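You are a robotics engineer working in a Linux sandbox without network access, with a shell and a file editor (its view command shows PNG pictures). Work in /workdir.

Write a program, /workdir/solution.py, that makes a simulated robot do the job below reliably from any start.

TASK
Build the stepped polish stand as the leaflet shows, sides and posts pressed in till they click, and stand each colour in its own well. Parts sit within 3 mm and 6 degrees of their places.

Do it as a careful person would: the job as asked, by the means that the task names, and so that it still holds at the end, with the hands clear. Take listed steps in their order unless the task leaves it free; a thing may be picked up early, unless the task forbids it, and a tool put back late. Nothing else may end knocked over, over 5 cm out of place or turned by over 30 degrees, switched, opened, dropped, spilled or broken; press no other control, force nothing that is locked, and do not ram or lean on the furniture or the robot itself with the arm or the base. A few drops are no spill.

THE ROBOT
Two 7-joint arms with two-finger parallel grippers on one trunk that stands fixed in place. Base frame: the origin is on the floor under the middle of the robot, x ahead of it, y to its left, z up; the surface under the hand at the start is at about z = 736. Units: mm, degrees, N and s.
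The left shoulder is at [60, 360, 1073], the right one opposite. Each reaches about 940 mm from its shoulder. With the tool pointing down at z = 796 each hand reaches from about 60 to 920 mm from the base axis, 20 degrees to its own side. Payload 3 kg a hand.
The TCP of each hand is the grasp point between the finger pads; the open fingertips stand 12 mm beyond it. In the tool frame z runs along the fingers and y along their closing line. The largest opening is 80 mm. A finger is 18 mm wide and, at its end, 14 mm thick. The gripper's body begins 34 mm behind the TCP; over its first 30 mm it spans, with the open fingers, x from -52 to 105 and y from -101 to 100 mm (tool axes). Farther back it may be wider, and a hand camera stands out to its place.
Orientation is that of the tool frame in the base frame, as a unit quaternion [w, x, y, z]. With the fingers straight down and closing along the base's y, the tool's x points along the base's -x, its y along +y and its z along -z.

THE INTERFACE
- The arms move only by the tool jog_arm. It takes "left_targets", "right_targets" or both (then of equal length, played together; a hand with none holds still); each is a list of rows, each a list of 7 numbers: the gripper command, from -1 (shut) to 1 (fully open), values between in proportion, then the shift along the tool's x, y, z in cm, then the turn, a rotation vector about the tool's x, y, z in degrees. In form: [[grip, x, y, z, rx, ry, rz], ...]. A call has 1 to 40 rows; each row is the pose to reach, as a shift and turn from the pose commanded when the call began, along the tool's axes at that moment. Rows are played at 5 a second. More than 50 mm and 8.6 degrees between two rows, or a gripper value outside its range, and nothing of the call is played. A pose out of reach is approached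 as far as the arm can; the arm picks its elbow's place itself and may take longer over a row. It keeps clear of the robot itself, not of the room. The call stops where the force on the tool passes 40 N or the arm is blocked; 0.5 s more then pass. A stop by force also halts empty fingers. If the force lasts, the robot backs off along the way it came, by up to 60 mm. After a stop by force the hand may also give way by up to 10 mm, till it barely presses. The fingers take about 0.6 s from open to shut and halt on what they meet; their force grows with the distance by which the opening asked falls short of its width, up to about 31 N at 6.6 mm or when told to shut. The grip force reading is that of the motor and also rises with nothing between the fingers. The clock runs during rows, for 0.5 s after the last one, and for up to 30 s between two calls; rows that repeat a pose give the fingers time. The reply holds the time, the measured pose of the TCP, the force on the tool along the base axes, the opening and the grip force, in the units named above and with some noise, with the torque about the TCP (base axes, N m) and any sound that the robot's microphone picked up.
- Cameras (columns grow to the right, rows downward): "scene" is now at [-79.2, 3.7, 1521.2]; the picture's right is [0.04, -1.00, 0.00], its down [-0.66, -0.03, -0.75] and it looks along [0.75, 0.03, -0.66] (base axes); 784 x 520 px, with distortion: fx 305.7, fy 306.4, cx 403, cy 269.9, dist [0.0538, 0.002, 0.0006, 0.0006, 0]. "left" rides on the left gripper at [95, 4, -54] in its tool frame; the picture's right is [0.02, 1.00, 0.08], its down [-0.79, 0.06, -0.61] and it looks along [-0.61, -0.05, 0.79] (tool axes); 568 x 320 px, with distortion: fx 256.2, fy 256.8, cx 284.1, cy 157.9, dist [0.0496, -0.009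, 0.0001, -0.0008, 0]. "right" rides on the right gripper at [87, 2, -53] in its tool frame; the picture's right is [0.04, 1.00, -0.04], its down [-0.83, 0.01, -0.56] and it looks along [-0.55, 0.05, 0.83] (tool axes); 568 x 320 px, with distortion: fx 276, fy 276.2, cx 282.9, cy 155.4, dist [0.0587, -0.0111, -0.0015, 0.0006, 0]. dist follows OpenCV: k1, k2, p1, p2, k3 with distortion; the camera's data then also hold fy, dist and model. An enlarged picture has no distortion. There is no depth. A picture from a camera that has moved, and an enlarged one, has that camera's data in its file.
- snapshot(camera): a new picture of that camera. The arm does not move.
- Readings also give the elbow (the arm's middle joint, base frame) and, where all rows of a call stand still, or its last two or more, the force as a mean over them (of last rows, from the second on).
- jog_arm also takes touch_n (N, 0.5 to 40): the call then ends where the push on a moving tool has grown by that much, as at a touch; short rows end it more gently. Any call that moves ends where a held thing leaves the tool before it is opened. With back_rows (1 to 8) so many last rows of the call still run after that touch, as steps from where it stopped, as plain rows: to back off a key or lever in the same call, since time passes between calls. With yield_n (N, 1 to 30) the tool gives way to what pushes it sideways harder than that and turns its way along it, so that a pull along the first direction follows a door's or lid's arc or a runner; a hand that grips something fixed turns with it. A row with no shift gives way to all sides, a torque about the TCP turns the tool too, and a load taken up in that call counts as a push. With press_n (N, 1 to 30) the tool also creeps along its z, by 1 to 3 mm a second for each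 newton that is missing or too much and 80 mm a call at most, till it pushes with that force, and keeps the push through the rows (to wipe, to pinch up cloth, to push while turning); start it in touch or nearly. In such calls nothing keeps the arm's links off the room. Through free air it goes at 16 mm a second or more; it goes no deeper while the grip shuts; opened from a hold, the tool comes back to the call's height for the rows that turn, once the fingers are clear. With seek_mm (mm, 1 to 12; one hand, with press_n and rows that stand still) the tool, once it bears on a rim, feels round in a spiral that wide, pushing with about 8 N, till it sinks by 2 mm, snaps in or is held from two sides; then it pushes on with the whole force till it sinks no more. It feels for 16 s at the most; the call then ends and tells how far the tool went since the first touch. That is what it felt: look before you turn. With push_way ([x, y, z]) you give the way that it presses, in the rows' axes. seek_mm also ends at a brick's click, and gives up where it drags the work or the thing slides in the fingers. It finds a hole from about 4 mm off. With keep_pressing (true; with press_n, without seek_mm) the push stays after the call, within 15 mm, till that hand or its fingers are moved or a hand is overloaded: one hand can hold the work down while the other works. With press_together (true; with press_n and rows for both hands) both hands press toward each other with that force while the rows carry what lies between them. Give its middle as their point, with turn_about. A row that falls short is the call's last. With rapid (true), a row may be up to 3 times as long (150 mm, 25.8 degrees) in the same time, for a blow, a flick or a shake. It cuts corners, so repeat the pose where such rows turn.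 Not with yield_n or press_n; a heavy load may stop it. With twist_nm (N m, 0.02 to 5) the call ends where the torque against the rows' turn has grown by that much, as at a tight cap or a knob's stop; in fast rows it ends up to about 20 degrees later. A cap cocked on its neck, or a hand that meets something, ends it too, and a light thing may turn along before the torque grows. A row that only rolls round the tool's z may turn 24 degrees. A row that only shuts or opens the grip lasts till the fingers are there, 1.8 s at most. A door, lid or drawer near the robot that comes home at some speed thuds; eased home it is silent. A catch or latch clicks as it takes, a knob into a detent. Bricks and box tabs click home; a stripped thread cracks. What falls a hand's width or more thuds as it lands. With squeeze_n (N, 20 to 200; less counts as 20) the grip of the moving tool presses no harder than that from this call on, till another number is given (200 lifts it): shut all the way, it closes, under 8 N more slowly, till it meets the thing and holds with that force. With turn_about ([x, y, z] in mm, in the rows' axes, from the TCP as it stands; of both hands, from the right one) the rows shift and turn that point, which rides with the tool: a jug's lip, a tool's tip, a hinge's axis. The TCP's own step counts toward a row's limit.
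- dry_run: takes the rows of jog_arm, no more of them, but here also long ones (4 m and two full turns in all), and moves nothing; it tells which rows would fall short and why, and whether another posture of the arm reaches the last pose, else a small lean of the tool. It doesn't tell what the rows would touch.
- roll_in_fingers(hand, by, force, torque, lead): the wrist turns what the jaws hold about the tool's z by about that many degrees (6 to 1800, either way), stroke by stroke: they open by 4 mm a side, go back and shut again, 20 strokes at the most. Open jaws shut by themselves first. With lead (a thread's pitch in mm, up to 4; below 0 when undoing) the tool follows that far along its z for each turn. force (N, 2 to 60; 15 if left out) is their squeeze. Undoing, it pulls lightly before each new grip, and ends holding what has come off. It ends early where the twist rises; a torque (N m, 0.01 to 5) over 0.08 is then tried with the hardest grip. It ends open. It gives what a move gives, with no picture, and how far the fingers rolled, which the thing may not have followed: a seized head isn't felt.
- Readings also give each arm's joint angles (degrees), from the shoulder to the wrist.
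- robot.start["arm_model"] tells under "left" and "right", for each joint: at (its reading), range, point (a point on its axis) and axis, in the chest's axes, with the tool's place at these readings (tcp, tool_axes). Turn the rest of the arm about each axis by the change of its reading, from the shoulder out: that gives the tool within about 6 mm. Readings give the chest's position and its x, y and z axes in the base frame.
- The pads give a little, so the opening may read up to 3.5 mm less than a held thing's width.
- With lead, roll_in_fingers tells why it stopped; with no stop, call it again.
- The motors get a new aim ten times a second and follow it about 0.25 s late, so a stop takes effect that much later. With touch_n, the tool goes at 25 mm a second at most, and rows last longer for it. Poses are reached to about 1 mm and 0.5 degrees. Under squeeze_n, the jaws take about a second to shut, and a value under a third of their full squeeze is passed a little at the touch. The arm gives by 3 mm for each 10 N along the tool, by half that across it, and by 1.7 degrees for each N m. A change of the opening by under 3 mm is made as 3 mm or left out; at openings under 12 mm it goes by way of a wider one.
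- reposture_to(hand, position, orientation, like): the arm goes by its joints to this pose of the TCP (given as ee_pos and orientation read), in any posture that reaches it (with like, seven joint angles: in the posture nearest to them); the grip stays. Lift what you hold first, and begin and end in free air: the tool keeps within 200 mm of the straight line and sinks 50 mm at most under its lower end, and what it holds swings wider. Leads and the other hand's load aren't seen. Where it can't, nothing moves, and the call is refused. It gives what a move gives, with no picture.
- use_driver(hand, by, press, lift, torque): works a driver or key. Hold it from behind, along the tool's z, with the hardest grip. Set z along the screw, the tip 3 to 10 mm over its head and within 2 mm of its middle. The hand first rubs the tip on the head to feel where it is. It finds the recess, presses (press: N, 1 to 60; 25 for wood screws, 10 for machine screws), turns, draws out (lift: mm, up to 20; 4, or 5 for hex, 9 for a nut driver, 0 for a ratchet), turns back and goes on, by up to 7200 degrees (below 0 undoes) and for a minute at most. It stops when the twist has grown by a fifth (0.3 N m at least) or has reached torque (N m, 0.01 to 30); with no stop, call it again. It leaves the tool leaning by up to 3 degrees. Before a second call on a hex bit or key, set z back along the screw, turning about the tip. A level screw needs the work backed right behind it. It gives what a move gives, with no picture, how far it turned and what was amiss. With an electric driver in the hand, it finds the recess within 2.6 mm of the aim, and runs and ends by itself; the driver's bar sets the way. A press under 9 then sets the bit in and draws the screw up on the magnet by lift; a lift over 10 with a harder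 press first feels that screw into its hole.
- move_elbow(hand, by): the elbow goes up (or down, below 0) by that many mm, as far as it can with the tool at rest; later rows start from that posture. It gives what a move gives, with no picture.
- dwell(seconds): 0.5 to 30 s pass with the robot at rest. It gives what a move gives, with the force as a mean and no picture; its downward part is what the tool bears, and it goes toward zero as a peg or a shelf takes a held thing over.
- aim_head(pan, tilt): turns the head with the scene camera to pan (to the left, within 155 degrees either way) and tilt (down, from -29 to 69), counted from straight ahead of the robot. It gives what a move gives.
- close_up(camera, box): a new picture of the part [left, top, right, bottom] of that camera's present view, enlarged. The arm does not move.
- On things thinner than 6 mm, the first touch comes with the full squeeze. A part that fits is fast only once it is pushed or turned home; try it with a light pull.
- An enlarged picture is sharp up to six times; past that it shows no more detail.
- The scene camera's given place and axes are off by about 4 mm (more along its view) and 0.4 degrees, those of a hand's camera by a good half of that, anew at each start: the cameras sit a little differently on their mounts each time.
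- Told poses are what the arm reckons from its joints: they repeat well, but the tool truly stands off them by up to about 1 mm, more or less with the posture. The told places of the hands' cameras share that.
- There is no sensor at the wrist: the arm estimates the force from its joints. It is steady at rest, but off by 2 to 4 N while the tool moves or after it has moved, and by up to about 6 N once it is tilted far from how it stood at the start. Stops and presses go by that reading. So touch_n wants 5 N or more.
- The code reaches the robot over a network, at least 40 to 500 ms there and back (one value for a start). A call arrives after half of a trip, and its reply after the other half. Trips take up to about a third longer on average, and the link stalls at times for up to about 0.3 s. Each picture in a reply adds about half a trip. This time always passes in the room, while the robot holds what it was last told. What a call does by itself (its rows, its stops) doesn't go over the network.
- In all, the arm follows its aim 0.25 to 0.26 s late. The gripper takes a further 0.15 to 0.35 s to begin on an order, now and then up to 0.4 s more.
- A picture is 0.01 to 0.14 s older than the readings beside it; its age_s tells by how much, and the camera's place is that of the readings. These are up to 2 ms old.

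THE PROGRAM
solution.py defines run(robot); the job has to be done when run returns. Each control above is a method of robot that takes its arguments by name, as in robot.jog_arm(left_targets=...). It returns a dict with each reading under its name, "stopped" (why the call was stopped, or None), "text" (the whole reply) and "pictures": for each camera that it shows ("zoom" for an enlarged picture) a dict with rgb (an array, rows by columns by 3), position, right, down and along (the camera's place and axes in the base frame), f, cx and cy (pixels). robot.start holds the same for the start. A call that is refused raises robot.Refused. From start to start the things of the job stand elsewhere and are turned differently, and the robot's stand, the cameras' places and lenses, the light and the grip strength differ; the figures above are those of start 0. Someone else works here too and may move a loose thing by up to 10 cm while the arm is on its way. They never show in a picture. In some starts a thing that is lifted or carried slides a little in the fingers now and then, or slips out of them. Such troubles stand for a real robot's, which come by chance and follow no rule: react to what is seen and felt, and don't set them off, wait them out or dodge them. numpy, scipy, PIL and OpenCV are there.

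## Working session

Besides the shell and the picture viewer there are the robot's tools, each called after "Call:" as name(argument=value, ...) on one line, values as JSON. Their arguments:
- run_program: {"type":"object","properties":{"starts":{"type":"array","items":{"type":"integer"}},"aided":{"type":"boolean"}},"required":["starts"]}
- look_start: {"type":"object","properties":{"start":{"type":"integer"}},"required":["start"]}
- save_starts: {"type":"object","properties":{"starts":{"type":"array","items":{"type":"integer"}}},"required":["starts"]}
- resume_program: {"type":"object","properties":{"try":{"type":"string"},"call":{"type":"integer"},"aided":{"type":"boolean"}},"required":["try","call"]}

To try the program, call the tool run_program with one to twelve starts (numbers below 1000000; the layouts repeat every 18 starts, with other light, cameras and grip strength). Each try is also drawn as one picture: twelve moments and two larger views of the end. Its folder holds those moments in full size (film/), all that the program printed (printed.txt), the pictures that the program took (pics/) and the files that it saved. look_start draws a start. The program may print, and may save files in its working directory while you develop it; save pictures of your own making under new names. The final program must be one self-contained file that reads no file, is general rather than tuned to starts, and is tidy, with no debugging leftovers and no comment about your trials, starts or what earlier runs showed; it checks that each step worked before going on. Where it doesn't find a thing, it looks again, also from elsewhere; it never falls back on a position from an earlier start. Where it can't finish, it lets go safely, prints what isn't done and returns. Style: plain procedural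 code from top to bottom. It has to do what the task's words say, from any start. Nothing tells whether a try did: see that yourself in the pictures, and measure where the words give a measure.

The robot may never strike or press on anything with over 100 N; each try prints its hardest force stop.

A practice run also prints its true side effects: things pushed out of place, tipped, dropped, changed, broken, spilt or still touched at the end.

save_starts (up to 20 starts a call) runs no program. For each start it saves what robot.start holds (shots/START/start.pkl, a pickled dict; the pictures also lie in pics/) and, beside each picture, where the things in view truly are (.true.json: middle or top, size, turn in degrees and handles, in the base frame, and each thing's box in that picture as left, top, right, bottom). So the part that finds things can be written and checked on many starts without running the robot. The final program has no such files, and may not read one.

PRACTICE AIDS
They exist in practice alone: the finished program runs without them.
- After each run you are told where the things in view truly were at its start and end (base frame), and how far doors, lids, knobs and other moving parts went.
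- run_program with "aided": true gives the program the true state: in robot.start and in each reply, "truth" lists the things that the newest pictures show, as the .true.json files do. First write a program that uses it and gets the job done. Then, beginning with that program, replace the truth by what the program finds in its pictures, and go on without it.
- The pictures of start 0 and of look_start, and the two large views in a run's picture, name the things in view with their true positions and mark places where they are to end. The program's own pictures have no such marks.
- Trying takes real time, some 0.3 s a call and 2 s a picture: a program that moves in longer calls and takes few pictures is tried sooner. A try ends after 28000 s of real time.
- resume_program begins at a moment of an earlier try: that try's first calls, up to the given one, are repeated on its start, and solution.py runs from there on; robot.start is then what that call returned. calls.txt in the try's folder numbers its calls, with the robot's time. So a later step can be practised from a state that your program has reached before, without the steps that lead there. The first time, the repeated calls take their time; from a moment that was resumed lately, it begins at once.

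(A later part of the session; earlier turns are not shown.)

```bash
cd /workdir/dev && cat src/f_work.py
```

```text
# ---------------------------------------------------------------- moving a part

CLICKS = ('side', 'post')
PLAY = {'side': 0.5, 'post': 0.5, 'sign': 1.2, 'ledge': 1.2, 'bottle': 1.5}  # at the rim, each way
PROBES = 30


def steer(hand, goal, point, **options):
    """Go slowly to a pose, and correct by the readings until a point that rides along is there."""
    move(hand, goal, 5, **options)
    for _ in range(3):
        off = point - apply(tool_pose(hand) @ inverse(goal), point)
        note('steer', off)
        if max(abs(off) * (1, 1, 0.4)) < 0.3:
            break
        move(hand, shift(0.75 * off) @ job.aim[hand], **options)


def lower(hand, by, pace):
    """Lower the hand's aim by so much; gives how far the hand stays behind."""
    height = tool_pose(hand)[2, 3]
    move(hand, shift(-by * Z) @ job.aim[hand], pace)
    note('lower', by, 'lag', tool_pose(hand)[2, 3] - height + by, job.reply[hand + '_force'], [l for l in job.reply['text'].split('\n') if 'heard' in l])
    return tool_pose(hand)[2, 3] - height + by


def pick(plan):
    part, grasp, hand = plan.part, plan.grasp, plan.grasp.hand
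    expected, grip = part.T, plan.take.spin @ grasp.T
    part.tried.append(grasp)
    travel(hand, plan.way_in @ expected @ grip, plan.take.opening)
    view = snapshot(hand)
    for other in loose():
        if apart(other.T, expected)[0] < 170 and is_gone(other, [view]):
            raise Setback('a %s is no longer where it was' % other.kind)
    score = refit([part], [view], 0.3)
    note('pick look', score, step_between(expected, part.T))
    if score < 0.45 or apart(expected, part.T)[0] > 6:
        raise Setback('the %s does not stand as expected' % part.kind)
    goal = part.T @ grip
    job.way_back = hand, plan.way_in @ goal, plan.take.opening
    move(hand, plan.way_in @ goal)
    steer(hand, goal, goal[:3, 3], touch_n=9)
    set_fingers(hand, 0)
    slack = step_between(goal, tool_pose(hand)) * (1, 0, 1, 0, 1, 0)  # the jaws centre the rest
    note('gap', finger_gap(hand), grasp.width, 'slack', slack, job.reply[hand + '_force'])
    job.held = Record(**dict(vars(grasp), part=part, T=grasp.T @ from_step(slack)))
    feel_grip()
    move(hand, shift(LIFT * Z) @ goal, 5)
    job.way_back = None


def look_in_hand(view):
    """See how the held part lies in the fingers; it may have slid or turned between them."""
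    held, part, tool = job.held, job.held.part, tool_pose(job.held.hand)
    expected = part.T
    fit([part], [view], tool, (0.5, 0.3, 0.5, 0.15, 0.5, 0.15), (2, 1.2, 0.8, 0.8))
    results = [(support([part], [view], tool[:3, 1]) + 0.15, part.T)]
    slips = grid(np.arange(-14, 15, 2), [0], np.arange(-14, 15, 2), [0], np.arange(-20, 21, 2), [0])
    poses = tool @ np.array([from_step(slip) for slip in slips]) @ inverse(held.T)
    for part.T in best_poses(part.kind, poses, view, 2, 6):
        fit([part], [view], tool, (2, 0.3, 2, 0.15, 2, 0.15))
        score = support([part], [view], tool[:3, 1])
        if score > 0.55:
            results.append((score - 0.01 * apart(expected, part.T)[1], part.T))
    part.T = max(results, key=lambda result: result[0])[1]
    note('in hand', results[0][0] - 0.15, np.array([r[0] for r in results[1:]]), 'slip', step_between(tool, part.T @ held.T), 'foot', step_between(expected, part.T)[:3])
    held.T = inverse(part.T) @ tool
    if max(apart(expected, part.T)) > 4:
        raise Setback('the %s has slipped in the fingers' % part.kind)


def look_at_stand(view):
    """Bring the stand's pose up to date, as this hand sees it."""
    carry_along(stand(), shift(0, 0, job.mat[2, 3] - job.base.T[2, 3]) @ job.base.T)
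    score = refit(stand(), [view], 0.3)
    note('stand', score, step_between(job.mat, job.base.T))
    if score < 0.45:
        raise Setback('the stand is no longer where it was')


def thread_in(target):
    """Feel the held part past the rim of its place with light touches, and take it to the seat."""
    hand, kind = job.held.hand, job.held.part.kind
    depth = DEPTH[kind] * job.scale
    for k in range(PROBES):
        above = turn(Z, 137.5 * k)[:3, 0] * 0.55 * PLAY[kind] * k ** 0.5 + (depth + 2) * Z
        if k == 0:
            move(hand, shift(above + 4 * Z) @ target @ job.held.T, 6)
        steer(hand, shift(above) @ target @ job.held.T, target[:3, 3] + above)
        lag = lower(hand, 5.5, 1)
        note('probe', k, step_between(target, job.held.part.T))
        if lag < 1.5:
            note('IN', kind, k)
            if lower(hand, depth - 3.5, 2) > 3:
                raise Setback('the %s jams' % kind)
            return
        lower(hand, -5.5, 3)
    raise Setback('the %s does not go in' % kind)


def press_home():
    """Press harder by stages until the part clicks, and ease off again."""
    hand = job.held.hand
    seated, at_rest = job.aim[hand], job.reply[hand + '_force'][2]
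    for by in (6, 4, 3, 3, 3, 3, 2, 2):
        if 'snap' in job.reply['text'] or job.reply[hand + '_force'][2] - at_rest > 30:
            break
        lower(hand, by, 2)
    clicked = 'snap' in job.reply['text']
    move(hand, seated, 4)
    if not clicked:
        raise Setback('the %s did not click' % job.held.part.kind)


def place(plan):
    part, slot, held, hand = plan.part, plan.slot, job.held, plan.grasp.hand
    target, spin = plan.target, plan.put.spin
    travel(hand, hover_over(part.kind, target, target @ spin @ held.T))
    view = snapshot(hand)
    look_in_hand(view)
    if slot:
        look_at_stand(view)
        if slot.on:
            before = slot.on.part.T
            score = fit([slot.on.part], [view], slot.on.part.T, (0.3, 0.3, 0, 0, 0, 0.2), (1.2, 0.8))
            note('ledge', score, step_between(before, slot.on.part.T))
        target = seat_of(slot)
    job.way_back = hand, shift(LIFT * Z) @ target @ spin @ held.T, plan.put.opening
    if slot:
        held.seats = False  # should this fail, the part is set down and taken anew
        thread_in(target @ spin)
        if part.kind in CLICKS:
            press_home()
    else:
        steer(hand, shift(2 * Z) @ target @ spin @ held.T, target[:3, 3] + 2 * Z)
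        lower(hand, 2.8, 1)
    part.T, job.held = target, None
    job.way_back = hand, plan.way_out @ job.aim[hand], plan.put.opening
    back_off()
    if slot:
        check_seat(part, slot, snapshot(hand))


def check_seat(part, slot, view):
    part.placed, slot.part = True, part
    look_at_stand(view)
    seat = seat_of(slot)
    score = fit([part], [view], seat, (1, 1, 0.5, 0.5, 0.5, 0.5))
    note('after', score, step_between(seat, part.T))
    amiss = refuted([part], [view]) or apart(seat, part.T)[0] > 2.5 or apart(seat, part.T)[1] > 5
    part.T = seat
    if amiss:
        raise Setback('the %s does not look seated' % slot.name)


def back_off():
    """Draw a hand that is among the parts back into the clear."""
    if job.way_back:
        (hand, goal, opening), job.way_back = job.way_back, None
        if not job.held:
            set_fingers(hand, opening)
        move(hand, goal, 6)


def transfer(plan):
    g = plan.grasp
    note('PLAN', plan.slot.name if plan.slot else 'stage ' + plan.part.kind, g.hand, 'cost', plan.cost, 'at', g.T[:3, 3], 'tilt', np.degrees(np.arcsin(g.T[2, 0])), 'w', g.width)
    if not job.held:
        pick(plan)
    place(plan)


# ---------------------------------------------------------------- the job

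SETBACKS = 7  # without any progress


def raise_hands():
    back_off()
    for hand in HANDS:
        if job.grasps and job.aim[hand][2, 3] < job.floor + 240:
            travel(hand, drawn_in(hand, shift(0, 0, job.floor + 250 - job.aim[hand][2, 3]) @ job.aim[hand], 60))


def build():
    """Take stock and go on from there, until a last look shows every part in its place."""
    raise_hands()
    if job.grasps is None:
        get_bearings()
        note('scale', job.scale * 100)
    survey()
    while empty(job.slots):
        if any(slot.on and slot.colour is None for slot in job.slots):
            look_at_leaflet()
        transfer(next_transfer())
        if not empty(job.slots):
            survey()
    park_both()


def give_up():
    """Set down what is held and take the hands away, as far as that can be done."""
    def set_down():
        plan = job.held and choose(set_downs(job.held.part))
        if plan:
            transfer(plan)

    for action in (raise_hands, set_down, raise_hands, park_both):
        try:
            action()
        except (Setback, job.robot.Refused) as setback:
            print('While letting go:', setback)


def run(robot):
    begin(robot)
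    setbacks = []  # how many places were empty at each
    while True:
        try:
            build()
            return
        except (Setback, robot.Refused) as setback:
            note('SETBACK', setback)
            setbacks.append(len(empty(job.slots)))
            if setbacks.count(setbacks[-1]) >= SETBACKS:
                print('Stopped:', setback)
                break
    give_up()
    for slot in empty(job.slots):
        print('Not done: the ' + slot.name)
```

```bash
cd /workdir/dev && cat src/a_shapes.py
```

```text
"""Build the stepped polish stand and stand each bottle in the well that the leaflet gives it.

Every part is found by matching a model of its edges to the pictures. It is looked at again
before it is gripped, once more in the fingers above its place, and after it is let go.
Lengths are in mm and angles in degrees; poses are 4 x 4 matrices in the robot's base frame.
A part's own frame has its origin in the middle of its underside, x towards the back of the
finished stand and y towards its left.
"""
import itertools

import cv2
import numpy as np
from scipy.optimize import linear_sum_assignment
from scipy.spatial.transform import Rotation


class Record:
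    """Some values under their names."""

    def __init__(self, **values):
        vars(self).update(values)


X, Y, Z = np.eye(3)
HANDS = ('left', 'right')
job = Record()  # all that is known about the robot and the work; filled in by begin()


# ---------------------------------------------------------------- poses

def shift(*vector):
    T = np.eye(4)
    T[:3, 3] = np.ravel(vector)
    return T


def turn(axis, degrees=1.0):
    T = np.eye(4)
    T[:3, :3] = cv2.Rodrigues(np.radians(np.asarray(axis, float) * degrees))[0]
    return T


def inverse(T):
    return np.linalg.inv(T)


def apply(T, points):
    return points @ T[:3, :3].T + T[:3, 3]


def from_step(step):
    """The pose for a shift and a rotation vector, six numbers in all."""
    return shift(step[:3]) @ turn(step[3:])


def step_between(A, B):
    """The shift and the rotation vector that lead from pose A to pose B, in A's axes."""
    T = inverse(A) @ B
    return np.r_[T[:3, 3], Rotation.from_matrix(T[:3, :3]).as_rotvec(degrees=True)]


def apart(A, B):
    """The distance and the angle between two poses."""
    step = step_between(A, B)
    return np.linalg.norm(step[:3]), np.linalg.norm(step[3:])


def unit(v):
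    return v / np.maximum(np.sqrt((v * v).sum(-1, keepdims=True)), 1e-9)


def bearing(v):
    return np.degrees(np.arctan2(v[1], v[0]))


def wrapped(degrees):
    return (degrees + 180) % 360 - 180


def grid(*axes):
    return np.stack(np.meshgrid(*axes, indexing='ij'), -1).reshape(-1, len(axes)).astype(float)


# ---------------------------------------------------------------- the parts' shapes
# Sizes are those of the kit's design; job.scale is the measured size of the kit on the table.
# An edge sample holds a point, the edge's direction, the normals of the two faces that meet
# there and, for the outline of a round surface, its radius round that point.

STEPS = ((-47, 26), (0, 56), (47, 86))  # a side's steps: middle and height
BASE_TOP, SEAT_FLOOR = 20, 8
GROOVE_X, GROOVE_Y, SOCKET_X, SOCKET_Y = -14, 100, 74, 70
POST_TOP, FORK_FLOOR = 184, 166
LEDGE_TOP, WELL_FLOOR = 14, 4
WELLS_Y = (63, 21, -21, -63)
CAP_TOP = 76


def line(a, b, normal1, normal2, count=None):
    a, b = np.array(a, float), np.array(b, float)
    count = count or int(2 + np.linalg.norm(b - a) ** 0.6)
    points = a + (b - a) * np.linspace(0.08, 0.92, count)[:, None]
    return np.c_[points, np.tile(np.r_[unit(b - a), normal1, normal2, 0], (count, 1))]


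def rectangle(x0, x1, y0, y1, z, face=Z, outward=1):
    """The four edges of a level face, or with outward = -1 of a hole in it."""
    return [line((x0, y0, z), (x1, y0, z), face, -outward * Y),
            line((x0, y1, z), (x1, y1, z), face, outward * Y),
            line((x0, y0, z), (x0, y1, z), face, -outward * X),
            line((x1, y0, z), (x1, y1, z), face, outward * X)]


def uprights(x, facing, half, z0, z1):
    return [line((x, s * half, z0), (x, s * half, z1), facing * X, s * Y) for s in (-1, 1)]


def ring(y, z, radius, count, outward=0, upward=1):
    """A level circle on a surface that faces so much outward and upward."""
    angle = np.arange(count) * 2 * np.pi / count
    out = np.c_[np.cos(angle), np.sin(angle), 0 * angle]
    normal = unit(outward * out + upward * Z)
    return np.c_[(0, y, z) + radius * out, np.cross(Z, out), normal, normal, 0 * angle]


def flanks(x, heights, radii, count):
    """The two outlines of an upright cone."""
    return [np.linspace(*(np.r_[x, 0, z, Z, Z, Z, s * r] for z, r in zip(heights, radii)), count)
            for s in (-1, 1)]


def skin(low, high, spacing):
    """Points on the faces of a box."""
    points = grid(*(np.linspace(a, b, int((b - a) / spacing) + 2) for a, b in zip(low, high)))
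    return points[(np.isclose(points, low) | np.isclose(points, high)).any(1)]


def shape(edges, boxes, tint=None, core=(), points=None, spacing=9):
    """Edge samples, boxes that hold the part, and inner points that show its tint."""
    if points is None:
        points = np.vstack([skin(low, high, spacing) for low, high in boxes])
    return Record(edges=np.vstack(edges), boxes=np.array(boxes, float), tint=tint,
                  core=np.array(core, float), points=points)


def base_shape():
    edges = rectangle(-92, 92, -115, 115, BASE_TOP)
    for s in (-1, 1):
        for x, y, a, b in ((GROOVE_X, s * GROOVE_Y, 71, 5), (SOCKET_X, s * SOCKET_Y, 8.5, 8.5)):
            edges += rectangle(x - a, x + a, y - b, y + b, BASE_TOP, outward=-1)
    return shape(edges, [((-92, -115, 0), (92, 115, BASE_TOP))], 'wood',
                 grid((-80, 0, 80), (-90, -30, 30, 90), [BASE_TOP]))


def side_shape():
    half, below = 4.4, 0
    edges = rectangle(-70.3, 70.3, -half, half, 0, -Z) + uprights(70.3, 1, half, 0, 86)
    edges.append(line((70.3, -half, 86), (70.3, half, 86), Z, X))
    boxes, core = [], []
    for x, top in STEPS:
        edges += rectangle(x - 23.4, x + 23.4, -half, half, top)[:3]
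        edges += uprights(x - 23.4, -1, half, below, top) + flanks(x, (top + 2, top + 8), (3, 3), 3)
        boxes += [((x - 23.4, -half, 0), (x + 23.4, half, top)),
                  ((x - 2.6, -2.6, top), (x + 2.6, 2.6, top + 12))]
        core += [(x + dx, 0, top - dz) for dx, dz in ((-17, 6), (17, 6), (0, 16))]
        below = top
    return shape(edges, boxes, 'pink', core + [(62, 0, 50), (35, 0, 45), (62, 0, 25)])


def post_shape():
    half = 7.85
    edges = rectangle(-half, half, -half, half, 0, -Z)
    for s in (-1, 1):
        edges += uprights(s * half, s, half, 0, POST_TOP)
        edges.append(line((s * half, -half, POST_TOP), (s * half, half, POST_TOP), Z, s * X))
        edges.append(line((s * 4.7, -half, POST_TOP), (s * 4.7, half, POST_TOP), Z, Z))
        y, face = s * half, s * Y
        edges.append(line((-3, y, FORK_FLOOR), (3, y, FORK_FLOOR), face, face))
        edges += [line((x, y, FORK_FLOOR), (x, y, POST_TOP - 3), face, face) for x in (-3, 3)]
    return shape(edges, [((-half, -half, 0), (half, half, POST_TOP))], 'wood',
                 grid([0], [0], np.linspace(178, 35, 12)))


def sign_shape():
    edges = rectangle(-2.5, 2.5, -100, 100, 54) + rectangle(-2.5, 2.5, -100, 100, 0, -Z)
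    edges += uprights(-2.5, -1, 100, 0, 54) + uprights(2.5, 1, 100, 0, 54)
    edges.append(line((-2.5, -100, 18.5), (-2.5, 100, 18.5), -X, -X))
    return shape(edges, [((-2.5, -100, 0), (2.5, 100, 54))], 'pink',
                 grid([-2.5], (-92, 92, -72, 72), (8, 13)))


def ledge_shape():
    edges = rectangle(-22, 22, -113, 113, LEDGE_TOP)
    edges += [samples[::3] for samples in rectangle(-22, 22, -113, 113, 0, -Z)]
    edges += [ring(y, LEDGE_TOP, 15.5, 20) for y in WELLS_Y]
    edges += [ring(y, LEDGE_TOP, 3.65, 10) for y in (-GROOVE_Y, GROOVE_Y)]
    box = (-22, -113, 0), (22, 113, LEDGE_TOP)
    points = np.vstack([skin(*box, 9)] + [ring(y, LEDGE_TOP, 15.5, 20)[:, :3] for y in WELLS_Y])
    for y in WELLS_Y:
        points = points[np.hypot(points[:, 0], points[:, 1] - y) > 15.4]
    return shape(edges, [box], 'wood', grid((-15, 15), (-104, 104, -63, 63, -21, 21), [9]), points)


def bottle_shape():
    edges = [ring(0, CAP_TOP, 8, 20, -1, 0.6), ring(0, 72.5, 8.3, 20, 1, 0.3),
             ring(0, 39.8, 8.9, 16, 1, -0.3), ring(0, 1.2, 13.8, 16, 1, -0.3)]
    edges += flanks(0, (49, 71), (8.9, 8.3), 7) + flanks(0, (6, 30), (14, 14.55), 7)
    profile = ((0, 13.5), (12, 14), (24, 14.3), (35, 14.5), (48, 9), (62, 8.5), (76, 8.3))
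    return shape(edges, [((-14.5, -14.5, 0), (14.5, 14.5, 39)), ((-9, -9, 39), (9, 9, 76))],
                 points=np.vstack([ring(0, z, r, 14)[:, :3] for z, r in profile]))


def on_chart(x, y):
    """Where the leaflet's view from above shows the point x, y of the base."""
    return np.stack([0 * x, 0.369 * y - 100.3, 0.369 * x + 44.7], -1)


def leaflet_shape():
    """An A3 board with the frames of the steps and the outline of the view from above."""
    strokes = [((0, -200, z), (0, 200, z)) for z in (6.5, 94, 180, 267)]
    strokes += [((0, y, 94 if abs(y) == 100 else 6.5), (0, y, 267)) for y in range(-200, 201, 100)]
    board = np.array([(0, 209, 0), (0, -209, 0), (0, -209, 298), (0, 209, 298)])
    chart = on_chart(np.array([-92, -92, 92, 92]), np.array([115, -115, -115, 115]))
    for corners in (board, chart):
        strokes += zip(corners, np.roll(corners, 1, 0))
    return shape([line(a, b, -X, -X, 14) for a, b in strokes], [((0, -210, 0), (3, 210, 298))],
                 spacing=14)


def pads_shape():
    """The pads of the open fingers, in the tool's frame."""
    strokes = np.array([((8.7, 49.3, -4.4), (8.7, 49.2, 8.5)), ((8.7, 42, 9.15), (8.7, 48, 9.15)),
                        ((8.7, 42, -5.65), (8.7, 48, -5.65)), ((-8.7, 42, -5.6), (-8.7, 48, -5.6))])
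    edges = [line(a, b, X, X, 8) for a, b in np.concatenate([strokes, strokes * (1, -1, 1)])]
    return shape(edges, [((-9, -54, -6), (9, 54, 12))])


SHAPES = {'base': base_shape(), 'side': side_shape(), 'post': post_shape(), 'sign': sign_shape(),
          'ledge': ledge_shape(), 'bottle': bottle_shape(), 'leaflet': leaflet_shape(),
          'pads': pads_shape()}


def new_part(kind, T):
    return Record(kind=kind, T=T, placed=False, colour=None, tried=[])


def size_of(kind):
    return 1.0 if kind in ('leaflet', 'pads') else job.scale


def points_of(kind, T):
    return apply(T, SHAPES[kind].points * size_of(kind))


def boxes_of(kind):
    return SHAPES[kind].boxes * size_of(kind)


def gap_to(boxes, points):
    """The least distance from the points to the boxes; below 0 if one lies inside."""
    if not len(points):
        return np.inf
    out = np.maximum(boxes[:, None, 0] - points, points - boxes[:, None, 1])
    return (np.sqrt((np.maximum(out, 0) ** 2).sum(-1)) + np.minimum(out.max(-1), 0)).min()


def hand_boxes(hand, opening):
    """Boxes round the fingers, the gripper, its camera and the last link, in the tool's frame."""
    y, camera = opening / 2, job.mount[hand][:3, 3]
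    finger = np.array([((-9, y, -9), (9, y + 14, 12)), ((-10, y + 1, -22), (10, y + 21, -9)),
                       ((-11, y + 1, -36), (11, y + 27, -22))])
    mirrored = np.sort(finger * (1, -1, 1), axis=1)
    body = [((-21, -102, -56), (21, 102, -34)), ((-31, -103, -101), (31, 103, -56)),
            ((-53, -26, -92), (-20, 26, -43)), (camera - (24, 18, 27), camera + (21, 18, 17)),
            ((30, -10, -104), (90, 10, -60)),
            ((-45, -28, -165), (45, 28, -100)), ((-28, -45, -165), (28, 45, -100)),
            ((0, 0, -165), (72, 72, -122))]
    return np.concatenate([finger, mirrored, body])
```

```bash
cd /workdir/dev && cat src/b_vision.py
```

```text
# ---------------------------------------------------------------- pictures

DIRECTIONS = 12  # bins for the direction of an edge in a picture


def camera_pose(picture):
    T = shift(picture['position'])
    axes = np.c_[picture['right'], picture['down'], picture['along']]
    T[:3, :3] = Rotation.from_matrix(axes).as_matrix()
    return T


def tool_pose(hand):
    w, x, y, z = job.reply[hand + '_orientation']
    T = shift(job.reply[hand + '_ee_pos'])
    T[:3, :3] = Rotation.from_quat([x, y, z, w]).as_matrix()
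    return T


def finger_gap(hand):
    return job.reply[hand + '_finger_gap']


def make_view(camera, picture):
    rgb = np.asarray(picture['rgb'], np.float32)
    hands = [(tool_pose(h), hand_boxes(h, finger_gap(h))[:6 if h == camera else None]) for h in HANDS]
    return Record(camera=camera, T=camera_pose(picture) @ job.correction[camera], rgb=rgb,
                  image=cv2.GaussianBlur(rgb, (0, 0), 0.9),
                  focal=(picture['f'], picture.get('fy', picture['f'])),
                  centre=(picture['cx'] - 0.5, picture['cy'] - 0.5), dist=picture.get('dist'),
                  size=np.array(rgb.shape[1::-1]), hands=hands, edge_distance=None)


def project(view, points):
    """The pixels of points; those behind the camera land far outside the picture."""
    d = (points - view.T[:3, 3]) @ view.T[:3, :3]
    depth = np.maximum(d[..., 2], 1e-3)
    x, y = np.clip(d[..., 0] / depth, -2, 2), np.clip(d[..., 1] / depth, -2, 2)
    if view.dist is not None:
        k1, k2, p1, p2, k3 = view.dist
        r2 = np.minimum(x * x + y * y, 3)
        gain = 1 + r2 * (k1 + r2 * (k2 + r2 * k3))
        x, y = (x * gain + 2 * p1 * x * y + p2 * (r2 + 2 * x * x),
                y * gain + p1 * (r2 + 2 * y * y) + 2 * p2 * x * y)
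    return np.stack([x, y], -1) * view.focal + view.centre


def in_picture(view, pixels, border=3):
    return ((pixels > border) & (pixels < view.size - 1 - border)).all(-1)


def cells(view, pixels):
    """Row and column indices for pixels."""
    index = np.clip(np.rint(pixels), 0, view.size - 1).astype(int)
    return index[..., 1], index[..., 0]


def snapshot(camera):
    return make_view(camera, job.robot.snapshot(camera=camera)['pictures'][camera])


def close_up(wide, points):
    """A new picture of that part of an unenlarged view in which the points lie."""
    pixels = np.clip(project(wide, points), 0, wide.size)
    low, high = pixels.min(0), pixels.max(0)
    half = np.clip(((high - low) / wide.size).max(), 1 / 6, 1) * wide.size / 2
    middle = np.clip((low + high) / 2, half, wide.size - half)
    box = np.rint(np.r_[middle - half, middle + half]).astype(int).tolist()
    reply = job.robot.close_up(camera=wide.camera, box=box)
    return make_view(wide.camera, reply['pictures']['zoom'])


def balanced(view):
    """The picture without its colour cast, which is judged by its greyer pixels."""
    pixels = view.rgb[::4, ::4].reshape(-1, 3) + 1
    pixels = pixels[pixels.mean(1) > np.percentile(pixels.mean(1), 20) - 1]
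    cast = np.ones(3)
    for _ in range(3):
        tinge = np.log(pixels / cast).std(1)
        grey = pixels[tinge <= np.percentile(tinge, 40)]
        cast = np.median(grey / grey.mean(1, keepdims=True), 0)
    return cv2.GaussianBlur((view.rgb / cast).astype(np.float32), (0, 0), 0.8)


def tint_mask(view, tint):
    hue, saturation, value = cv2.split(cv2.cvtColor(balanced(view), cv2.COLOR_RGB2HSV))
    middle, width = {'wood': (36, 22), 'pink': (335, 24)}[tint]
    return (abs(wrapped(hue - middle)) < width) & (saturation > 0.24) & (value > 18)


def edge_distance(view):
    """For each direction, every pixel's distance to the nearest edge that runs that way."""
    if view.edge_distance is None:
        lifted = np.sqrt((view.image + 8) * 255)
        gx, gy = (cv2.Sobel(lifted, cv2.CV_32F, *order) for order in ((1, 0), (0, 1)))
        channel = (gx * gx + gy * gy).argmax(2)[..., None]
        gx, gy = (np.take_along_axis(g, channel, 2)[..., 0] for g in (gx, gy))
        least = max(14, 3 * np.percentile(np.hypot(gx, gy), 35))
        edges = cv2.Canny(gx.astype(np.int16), gy.astype(np.int16), least, 1.5 * least,
                          L2gradient=True) > 0
        direction = np.degrees(np.arctan2(gx, -gy))
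        maps = []
        for k in range(DIRECTIONS):
            alike = abs(wrapped(2 * direction - 360 * k / DIRECTIONS)) < 400 / DIRECTIONS
            maps.append(cv2.distanceTransform(np.uint8(~(edges & alike)), cv2.DIST_L2, 3))
        view.edge_distance = np.array(maps)
    return view.edge_distance


# ---------------------------------------------------------------- matching shapes to pictures

def outline(kind, poses, view, every=1):
    """The edge samples of a shape at each pose: points, directions, and which face the camera."""
    edges, size = SHAPES[kind].edges[::every], size_of(kind)
    R, origin = poses[:, :3, :3], poses[:, None, :3, 3]
    sight = unit((view.T[:3, 3] - origin) @ R - edges[:, :3] * size)
    points = (edges[:, :3] + edges[:, 12:] * unit(np.cross(edges[:, 3:6], sight))) * size
    facing = np.maximum((sight * edges[:, 6:9]).sum(-1), (sight * edges[:, 9:12]).sum(-1)) > 0.06
    facing = (facing | (edges[:, 12] != 0)) & (abs((sight * edges[:, 3:6]).sum(-1)) < 0.99)
    back = R.transpose(0, 2, 1)
    return points @ back + origin, edges[:, 3:6] @ back, facing


def hidden(points, view, part):
    """Which of a part's points lie behind a hand, another part or the part itself."""
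    blocks = view.hands + [(p.T, boxes_of(p.kind)) for p in job.parts
                           if p is not part and not p.kind == part.kind == 'base']
    if part.kind == 'side':
        blocks.append((part.T, boxes_of('side') + [[0.4], [-0.4]]))
    result = np.zeros(len(points), bool)
    for T, boxes in blocks:
        eye = apply(inverse(T), view.T[:3, 3])
        rays = apply(inverse(T), points) - eye + 1e-9
        reach = (boxes[:, :, None] - eye) / rays
        enter, leave = reach.min(1).max(-1), reach.max(1).min(-1)
        short = 1 - 2 / np.linalg.norm(rays, axis=1)
        result |= ((enter < leave) & (enter > 0) & (enter < short)).any(0)
    return result


def likeness(kind, poses, view, slack, every=1):
    """For each pose, the share of the shape's edges that the picture has within slack mm."""
    result = []
    for batch in np.array_split(poses, len(poses) // 1500 + 1):
        points, along, facing = outline(kind, batch, view, every)
        pixels = project(view, points)
        run = project(view, points + along) - pixels
        way = np.rint(np.arctan2(run[..., 1], run[..., 0]) * DIRECTIONS / np.pi).astype(int)
        off = edge_distance(view)[(way % DIRECTIONS, *cells(view, pixels))]
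        allowed = 1.5 + slack * view.focal[0] / np.linalg.norm(points - view.T[:3, 3], axis=-1)
        match = np.where(in_picture(view, pixels), np.clip(1 - (off / allowed) ** 2, 0, 1), 0.3)
        result.append((match * facing).sum(1) / np.maximum(facing.sum(1), 1))
    return np.concatenate(result)


def measure(part, view, reach):
    """How far the picture's edges lie from the part's visible edge samples, across them.

    Gives the samples, the directions across, the offsets in mm (nan where the picture has no
    edge within reach) and the size of a pixel at each sample.
    """
    points, along, facing = (a[0] for a in outline(part.kind, part.T[None], view))
    seen = facing & in_picture(view, project(view, points))
    seen[seen] = ~hidden(points[seen], view, part)
    points, along = points[seen], along[seen]
    across = unit(np.cross(along, points - view.T[:3, 3]))
    pixel = (points - view.T[:3, 3]) @ view.T[:3, 2] / view.focal[0]
    if not len(points):
        return points, across, pixel, pixel
    width = np.maximum(reach / pixel, 2)[:, None]
    steps = np.arange(-int(width.max()) - 2, int(width.max()) + 2.1, 0.5)
    probes = points[:, None] + (across * pixel[:, None])[:, None] * steps[:, None]
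    profile = 0
    for side in (-1, 0, 1):
        at = project(view, probes + side * (along * pixel[:, None])[:, None]).astype(np.float32)
        profile += cv2.remap(view.image, at, None, cv2.INTER_CUBIC, None, cv2.BORDER_REPLICATE) / 3
    profile *= np.sqrt(64 / (abs(profile).mean(1, keepdims=True) + 8))
    slope = np.linalg.norm(profile[:, 2:] - profile[:, :-2], axis=2)
    before, here, after, steps = slope[:, :-2], slope[:, 1:-1], slope[:, 2:], steps[2:-2]
    peaks = (here > before) & (here >= after) & (here > 3) & (abs(steps) <= width)
    merit = peaks * np.sqrt(here) * np.exp(-(steps / width) ** 2)
    best = np.arange(len(points)), merit.argmax(1)
    bend = np.minimum(before[best] - 2 * here[best] + after[best], -1e-6)
    offset = (steps[best[1]] + 0.25 * (before[best] - after[best]) / bend) * pixel
    return points, across, np.where(peaks.any(1), offset, np.nan), pixel


def weighted_edges(part, view, reach):
    """The edges that were found, each weighted by how sharp and how credible it is."""
    points, across, offset, pixel = measure(part, view, reach)
    weight = 1 / np.hypot(1.2 * pixel, 0.3) / np.hypot(1, offset / np.hypot(0.5 * pixel, reach / 4))
    found = np.isfinite(offset)
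    return points[found], (across * weight[:, None])[found], (offset * weight)[found]


def step_effect(frame, points, across):
    """How a step in that frame moves the points across their edges."""
    moments = np.radians(np.cross(points - frame[:3, 3], across))
    return np.c_[across @ frame[:3, :3], moments @ frame[:3, :3]]


def edges_confirmed(parts, views, blind=0 * Z):
    """How many of the parts' edge samples the pictures confirm, and how many they could show.

    A sample counts the less, the more its edge lies across the blind direction.
    """
    hits = shown = 0
    for part, view in itertools.product(parts, views):
        _, across, offset, pixel = measure(part, view, 0.8)
        weight = np.sqrt(1.001 - (across @ blind) ** 2)
        hits += weight[abs(np.nan_to_num(offset, nan=9)) < np.hypot(0.8 * pixel, 0.4)].sum()
        shown += weight.sum()
    return hits, shown


def support(parts, views, blind=0 * Z):
    hits, shown = edges_confirmed(parts, views, blind)
    return hits / (shown + 4)


def refuted(parts, views):
    """Whether the pictures show the parts' place without them."""
    hits, shown = edges_confirmed(parts, views)
    return hits + 5 < 0.47 * shown


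def fit(parts, views, frame, spread, reaches=(3, 2, 1.2, 0.8, 0.8)):
    """Move the parts as one until their edges lie on those of the pictures; gives the support.

    spread tells how far they may well be off, as a step in the given frame.
    """
    starts, step, spread = [part.T for part in parts], np.zeros(6), np.array(spread, float)
    for reach in reaches:
        A, b = [np.eye(6)], [-step]
        for part, view in itertools.product(parts, views):
            points, across, offset = weighted_edges(part, view, reach)
            A.append(step_effect(frame, points, across) * spread)
            b.append(offset)
        step += np.linalg.lstsq(np.vstack(A), np.concatenate(b), rcond=None)[0]
        for part, start in zip(parts, starts):
            part.T = frame @ from_step(step * spread) @ inverse(frame) @ start
    return support(parts, views)


def fit_on_mat(parts, views, reaches=(3, 2, 1.2, 0.8, 0.8), rise=0.0):
    middle = points_of(parts[0].kind, parts[0].T).mean(0)
    return fit(parts, views, shift(middle), (3, 3, rise, 0, 0, 5), reaches)


def carry_along(parts, T):
    """Give the first of the parts that pose; the others go with it."""
    change = T @ inverse(parts[0].T)
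    for part in parts:
        part.T = change @ part.T


def refit(parts, views, rise=0.0):
    """Fit known parts anew, as one; they may stand some millimetres off. Gives the support."""
    kind, known, results = parts[0].kind, parts[0].T, []
    near = shifted(known, (7.5, 7.5, 0), 1.5)
    others = (T for view in views if in_picture(view, project(view, points_of(kind, known))).any()
              for T in best_poses(kind, near, view, 1.2, 3))
    for start in itertools.chain([known], others):
        carry_along(parts, start)
        score = fit_on_mat(parts, views, rise=rise)
        results.append((score - 0.01 * apart(known, parts[0].T)[0], parts[0].T))
        if score > 0.85:
            break
    score, T = max(results, key=lambda result: result[0])
    carry_along(parts, T)
    return score


def is_gone(part, views):
    """Whether a loose part has left its place; a small but clear shift is followed."""
    known = part.T
    score, gone = refit([part], views), refuted([part], views)
    if score < 0.6 or apart(known, part.T)[0] < 2.5:
        part.T = known
    if gone: note('   weak', part.kind, known[:3, 3], score)
    return gone


def shifted(T, spans, spacing):
    """The pose, shifted to all points of a grid that spans so far each way."""
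    offsets = grid(*(np.arange(-span, span + 0.1, spacing) for span in spans))
    poses = np.tile(T, (len(offsets), 1, 1))
    poses[:, :3, 3] += offsets
    return poses


def calibrate(base, views):
    """Fit the base's pose, the kit's size and the cameras' errors to all the views at once.

    A hand's camera is also matched to its own finger pads. Gives the least support of a view.
    """
    cameras, pads = list(job.correction), new_part('pads', np.eye(4))
    sights = [(base, view) for view in views]
    sights += [(pads, Record(**dict(vars(view), T=job.mount[view.camera], hands=[])))
               for view in views if view.camera in HANDS]
    spread = np.r_[50, 50, 30, 0, 0, 10, 0.05, 4, 4, 9, 0.6, 0.6, 0.6,
                   [2.2, 2.2, 3.5, 0.25, 0.25, 0.25] * 2,
                   np.repeat([0.5 if part is base else 0.2 for part, _ in sights], 3)]
    total = np.zeros(len(spread))
    for i, (part, view) in enumerate(sights):
        spacing, spans = (5, (75, 75, 25)) if part is base else (1.3, (9, 9, 9))
        near = shifted(part.T, spans, spacing)
        seen = new_part(part.kind, best_poses(part.kind, near, view, spacing, 1)[0])
        fit([seen], [view], seen.T, (4, 4, 4, 0, 0, 1), (0.75 * spacing, 1.5, 1, 0.8))
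        own = part.T[:3, 3] - seen.T[:3, 3]
        view.T = shift(own) @ view.T
        total[25 + 3 * i:28 + 3 * i] = own / spread[25 + 3 * i]
    for reach in (1.5, 1.5, 1.2, 0.8, 0.8):
        A, b = [np.eye(len(spread))], [-total]
        for i, (part, view) in enumerate(sights):
            points, across, offset = weighted_edges(part, view, reach)
            c, rows = 7 + 6 * cameras.index(view.camera), np.zeros((len(points), len(spread)))
            if part is base:
                rows[:, :6] = step_effect(base.T, points, across)
                rows[:, 6] = ((points - base.T[:3, 3]) * across).sum(1)
            rows[:, c:c + 6] = -step_effect(view.T, points, across)
            rows[:, 25 + 3 * i:28 + 3 * i] = -across  # the error that only this view has
            A.append(rows * spread)
            b.append(offset)
        step = np.linalg.lstsq(np.vstack(A), np.concatenate(b), rcond=None)[0]
        total += step
        step = step * spread
        base.T = base.T @ from_step(step[:6])
        job.scale *= 1 + step[6]
        errors = dict(zip(cameras, map(from_step, step[7:25].reshape(3, 6))))
        for poses in (job.correction, job.mount):
            poses.update({camera: T @ errors[camera] for camera, T in poses.items()})
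        for (_, view), own in zip(sights, step[25:].reshape(-1, 3)):
            view.T = shift(own) @ view.T @ errors[view.camera]
    return min(support([base], [view]) for view in views)


# ---------------------------------------------------------------- finding parts on the mat

def resting_poses(kind, fallen):
    """The ways a part can rest, with its middle over the origin."""
    tips = [np.eye(4)]
    if fallen:
        tips = {'side': [turn(X, 90), turn(X, -90)], 'post': [turn(X, 90), turn(Y, 90)],
                'sign': [turn(Y, 90), turn(Y, -90)], 'bottle': [turn(Y, 90)],
                'ledge': [turn(Y, 90), turn(Y, 180)]}[kind]
    poses = []
    for tip in tips:
        points = points_of(kind, tip)
        middle = (points.min(0) + points.max(0)) / 2
        rest = shift(-middle[0], -middle[1], -points[:, 2].min()) @ tip
        if kind == 'bottle' and not fallen:
            return [rest]
        step = min(15, np.degrees(8 / np.ptp(points[:, :2], axis=0).max()))
        span = 180 if kind in ('post', 'ledge') and not fallen else 360
        poses += [turn(Z, yaw) @ rest for yaw in np.arange(0, span, step)]
    return poses


def tinted_poses(kind, view, spots, rests):
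    """The poses, of all rests at all spots, at which the picture has the part's tint."""
    tint, core = SHAPES[kind].tint, SHAPES[kind].core * size_of(kind)
    mask = tint and tint_mask(view, tint)
    poses = []
    for rest in rests:
        left, misses = spots, np.zeros(len(spots))
        for point in core:
            pixels = project(view, left + apply(rest, point))
            misses = misses + ~(mask[cells(view, pixels)] & in_picture(view, pixels))
            left, misses = left[misses <= len(core) / 4], misses[misses <= len(core) / 4]
        batch = np.tile(rest, (len(left), 1, 1))
        batch[:, :3, 3] += left
        poses.append(batch)
    return np.concatenate(poses)


def best_poses(kind, poses, view, slack, count):
    """The poses that match the picture best, no two of them much alike."""
    every = max(1, len(SHAPES[kind].edges) // 45)
    if len(poses) > 3000:
        poses = poses[np.argsort(-likeness(kind, poses, view, slack, every))[:3000]]
    poses = poses[np.argsort(-likeness(kind, poses, view, slack))]
    chosen = []
    while len(poses) and len(chosen) < count:
        chosen.append(poses[0])
        change = abs(poses - poses[0])
        poses = poses[(change[:, :3, 3].max(1) > 2 * slack) | (change[:, :3, :3].max((1, 2)) > 0.4)]
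    return chosen


def overlaps(part):
    points = points_of(part.kind, part.T)
    return any(gap_to(boxes_of(other.kind), apply(inverse(other.T), points)) < -3.5
               or gap_to(boxes_of(other.kind), apply(inverse(other.T), points.mean(0)[None])) < 2
               for other in job.parts if other is not part)


def free_spots(xs, ys):
    """A grid of places on the table or the base, given in the mat's frame, that no part covers."""
    spots = apply(job.mat, grid(xs, ys, [0]))
    for part in job.parts:
        local = apply(inverse(part.T), spots + 4 * Z)
        covered = np.any([((local > low) & (local < high)).all(1)
                          for low, high in boxes_of(part.kind)], 0)
        if part is job.base:
            spots[covered] += BASE_TOP * job.scale * Z
        else:
            spots = spots[~covered]
    return spots


def find(kind, views, wanted, fallen):
    """Add up to so many loose parts of that kind to the known ones, the clearest first."""
    spacing = 2.5 if kind in ('bottle', 'post') and not fallen else 3.5
    spots = free_spots(np.arange(-270, 220, spacing), np.arange(-520, 520, spacing))
    guesses = []
    for view in views:
        shown = spots[in_picture(view, project(view, spots + 30 * Z))]
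        shown = shown[np.linalg.norm(shown - view.T[:3, 3], axis=1) < 2.3 * view.focal[0]]
        poses = tinted_poses(kind, view, shown, resting_poses(kind, fallen))
        guesses += [new_part(kind, T) for T in best_poses(kind, poses, view, spacing, 10 + 2 * wanted)]
    guesses = [g for g in guesses if not overlaps(g) and fit_on_mat([g], views, (3, 2, 1.2)) > 0.3]
    for _ in range(wanted):
        scores = [fit_on_mat([g], views, (0.8,)) for g in guesses]
        if max(scores, default=0) < 0.55:
            break
        job.parts.append(guesses.pop(int(np.argmax(scores))))
        guesses = [g for g in guesses if not overlaps(g)]


def find_base(wide):
    """The base, roughly, and a close picture of it; its height is yet to be measured."""
    spots = grid(np.arange(250, 1000, 8), np.arange(-800, 800, 8), [745])
    spots = spots[abs(np.hypot(spots[:, 0], spots[:, 1]) - 720) < 280]
    poses = tinted_poses('base', wide, spots, [turn(Z, yaw) for yaw in range(-70, 71, 4)])
    for T in best_poses('base', poses, wide, 8, 2):
        view = close_up(wide, apply(T, grid((-135, 135), (-160, 160), [10])))
        near = grid(*[np.arange(-15, 16, 3)] * 2, [0], [0], [0], np.arange(-6, 7, 2))
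        near = np.array([T @ from_step(step) for step in near])
        results = []
        for job.scale in np.arange(0.89, 1.08, 0.015):
            base = new_part('base', best_poses('base', near, view, 3, 1)[0])
            results.append((fit_on_mat([base], [view]), job.scale, base))
        score, job.scale, base = max(results, key=lambda result: result[0])
        if score > 0.55:
            return base, view
    return None, None


def find_leaflet(view):
    spots = apply(job.mat, grid(np.arange(110, 330, 6), np.arange(-260, 261, 6), [-3]))
    yaw = bearing(job.mat[:3, 0])
    rests = [turn(Z, yaw + off) @ turn(Y, 30) for off in range(-30, 31, 3)]
    poses = best_poses('leaflet', tinted_poses('leaflet', view, spots, rests), view, 6, 4)
    guesses = [new_part('leaflet', T) for T in poses]
    scores = [fit([g], [view], g.T, (8, 8, 1, 0.3, 2, 4), (8, 6, 4, 2, 1.2)) for g in guesses]
    return guesses[int(np.argmax(scores))] if max(scores) > 0.35 else None
```

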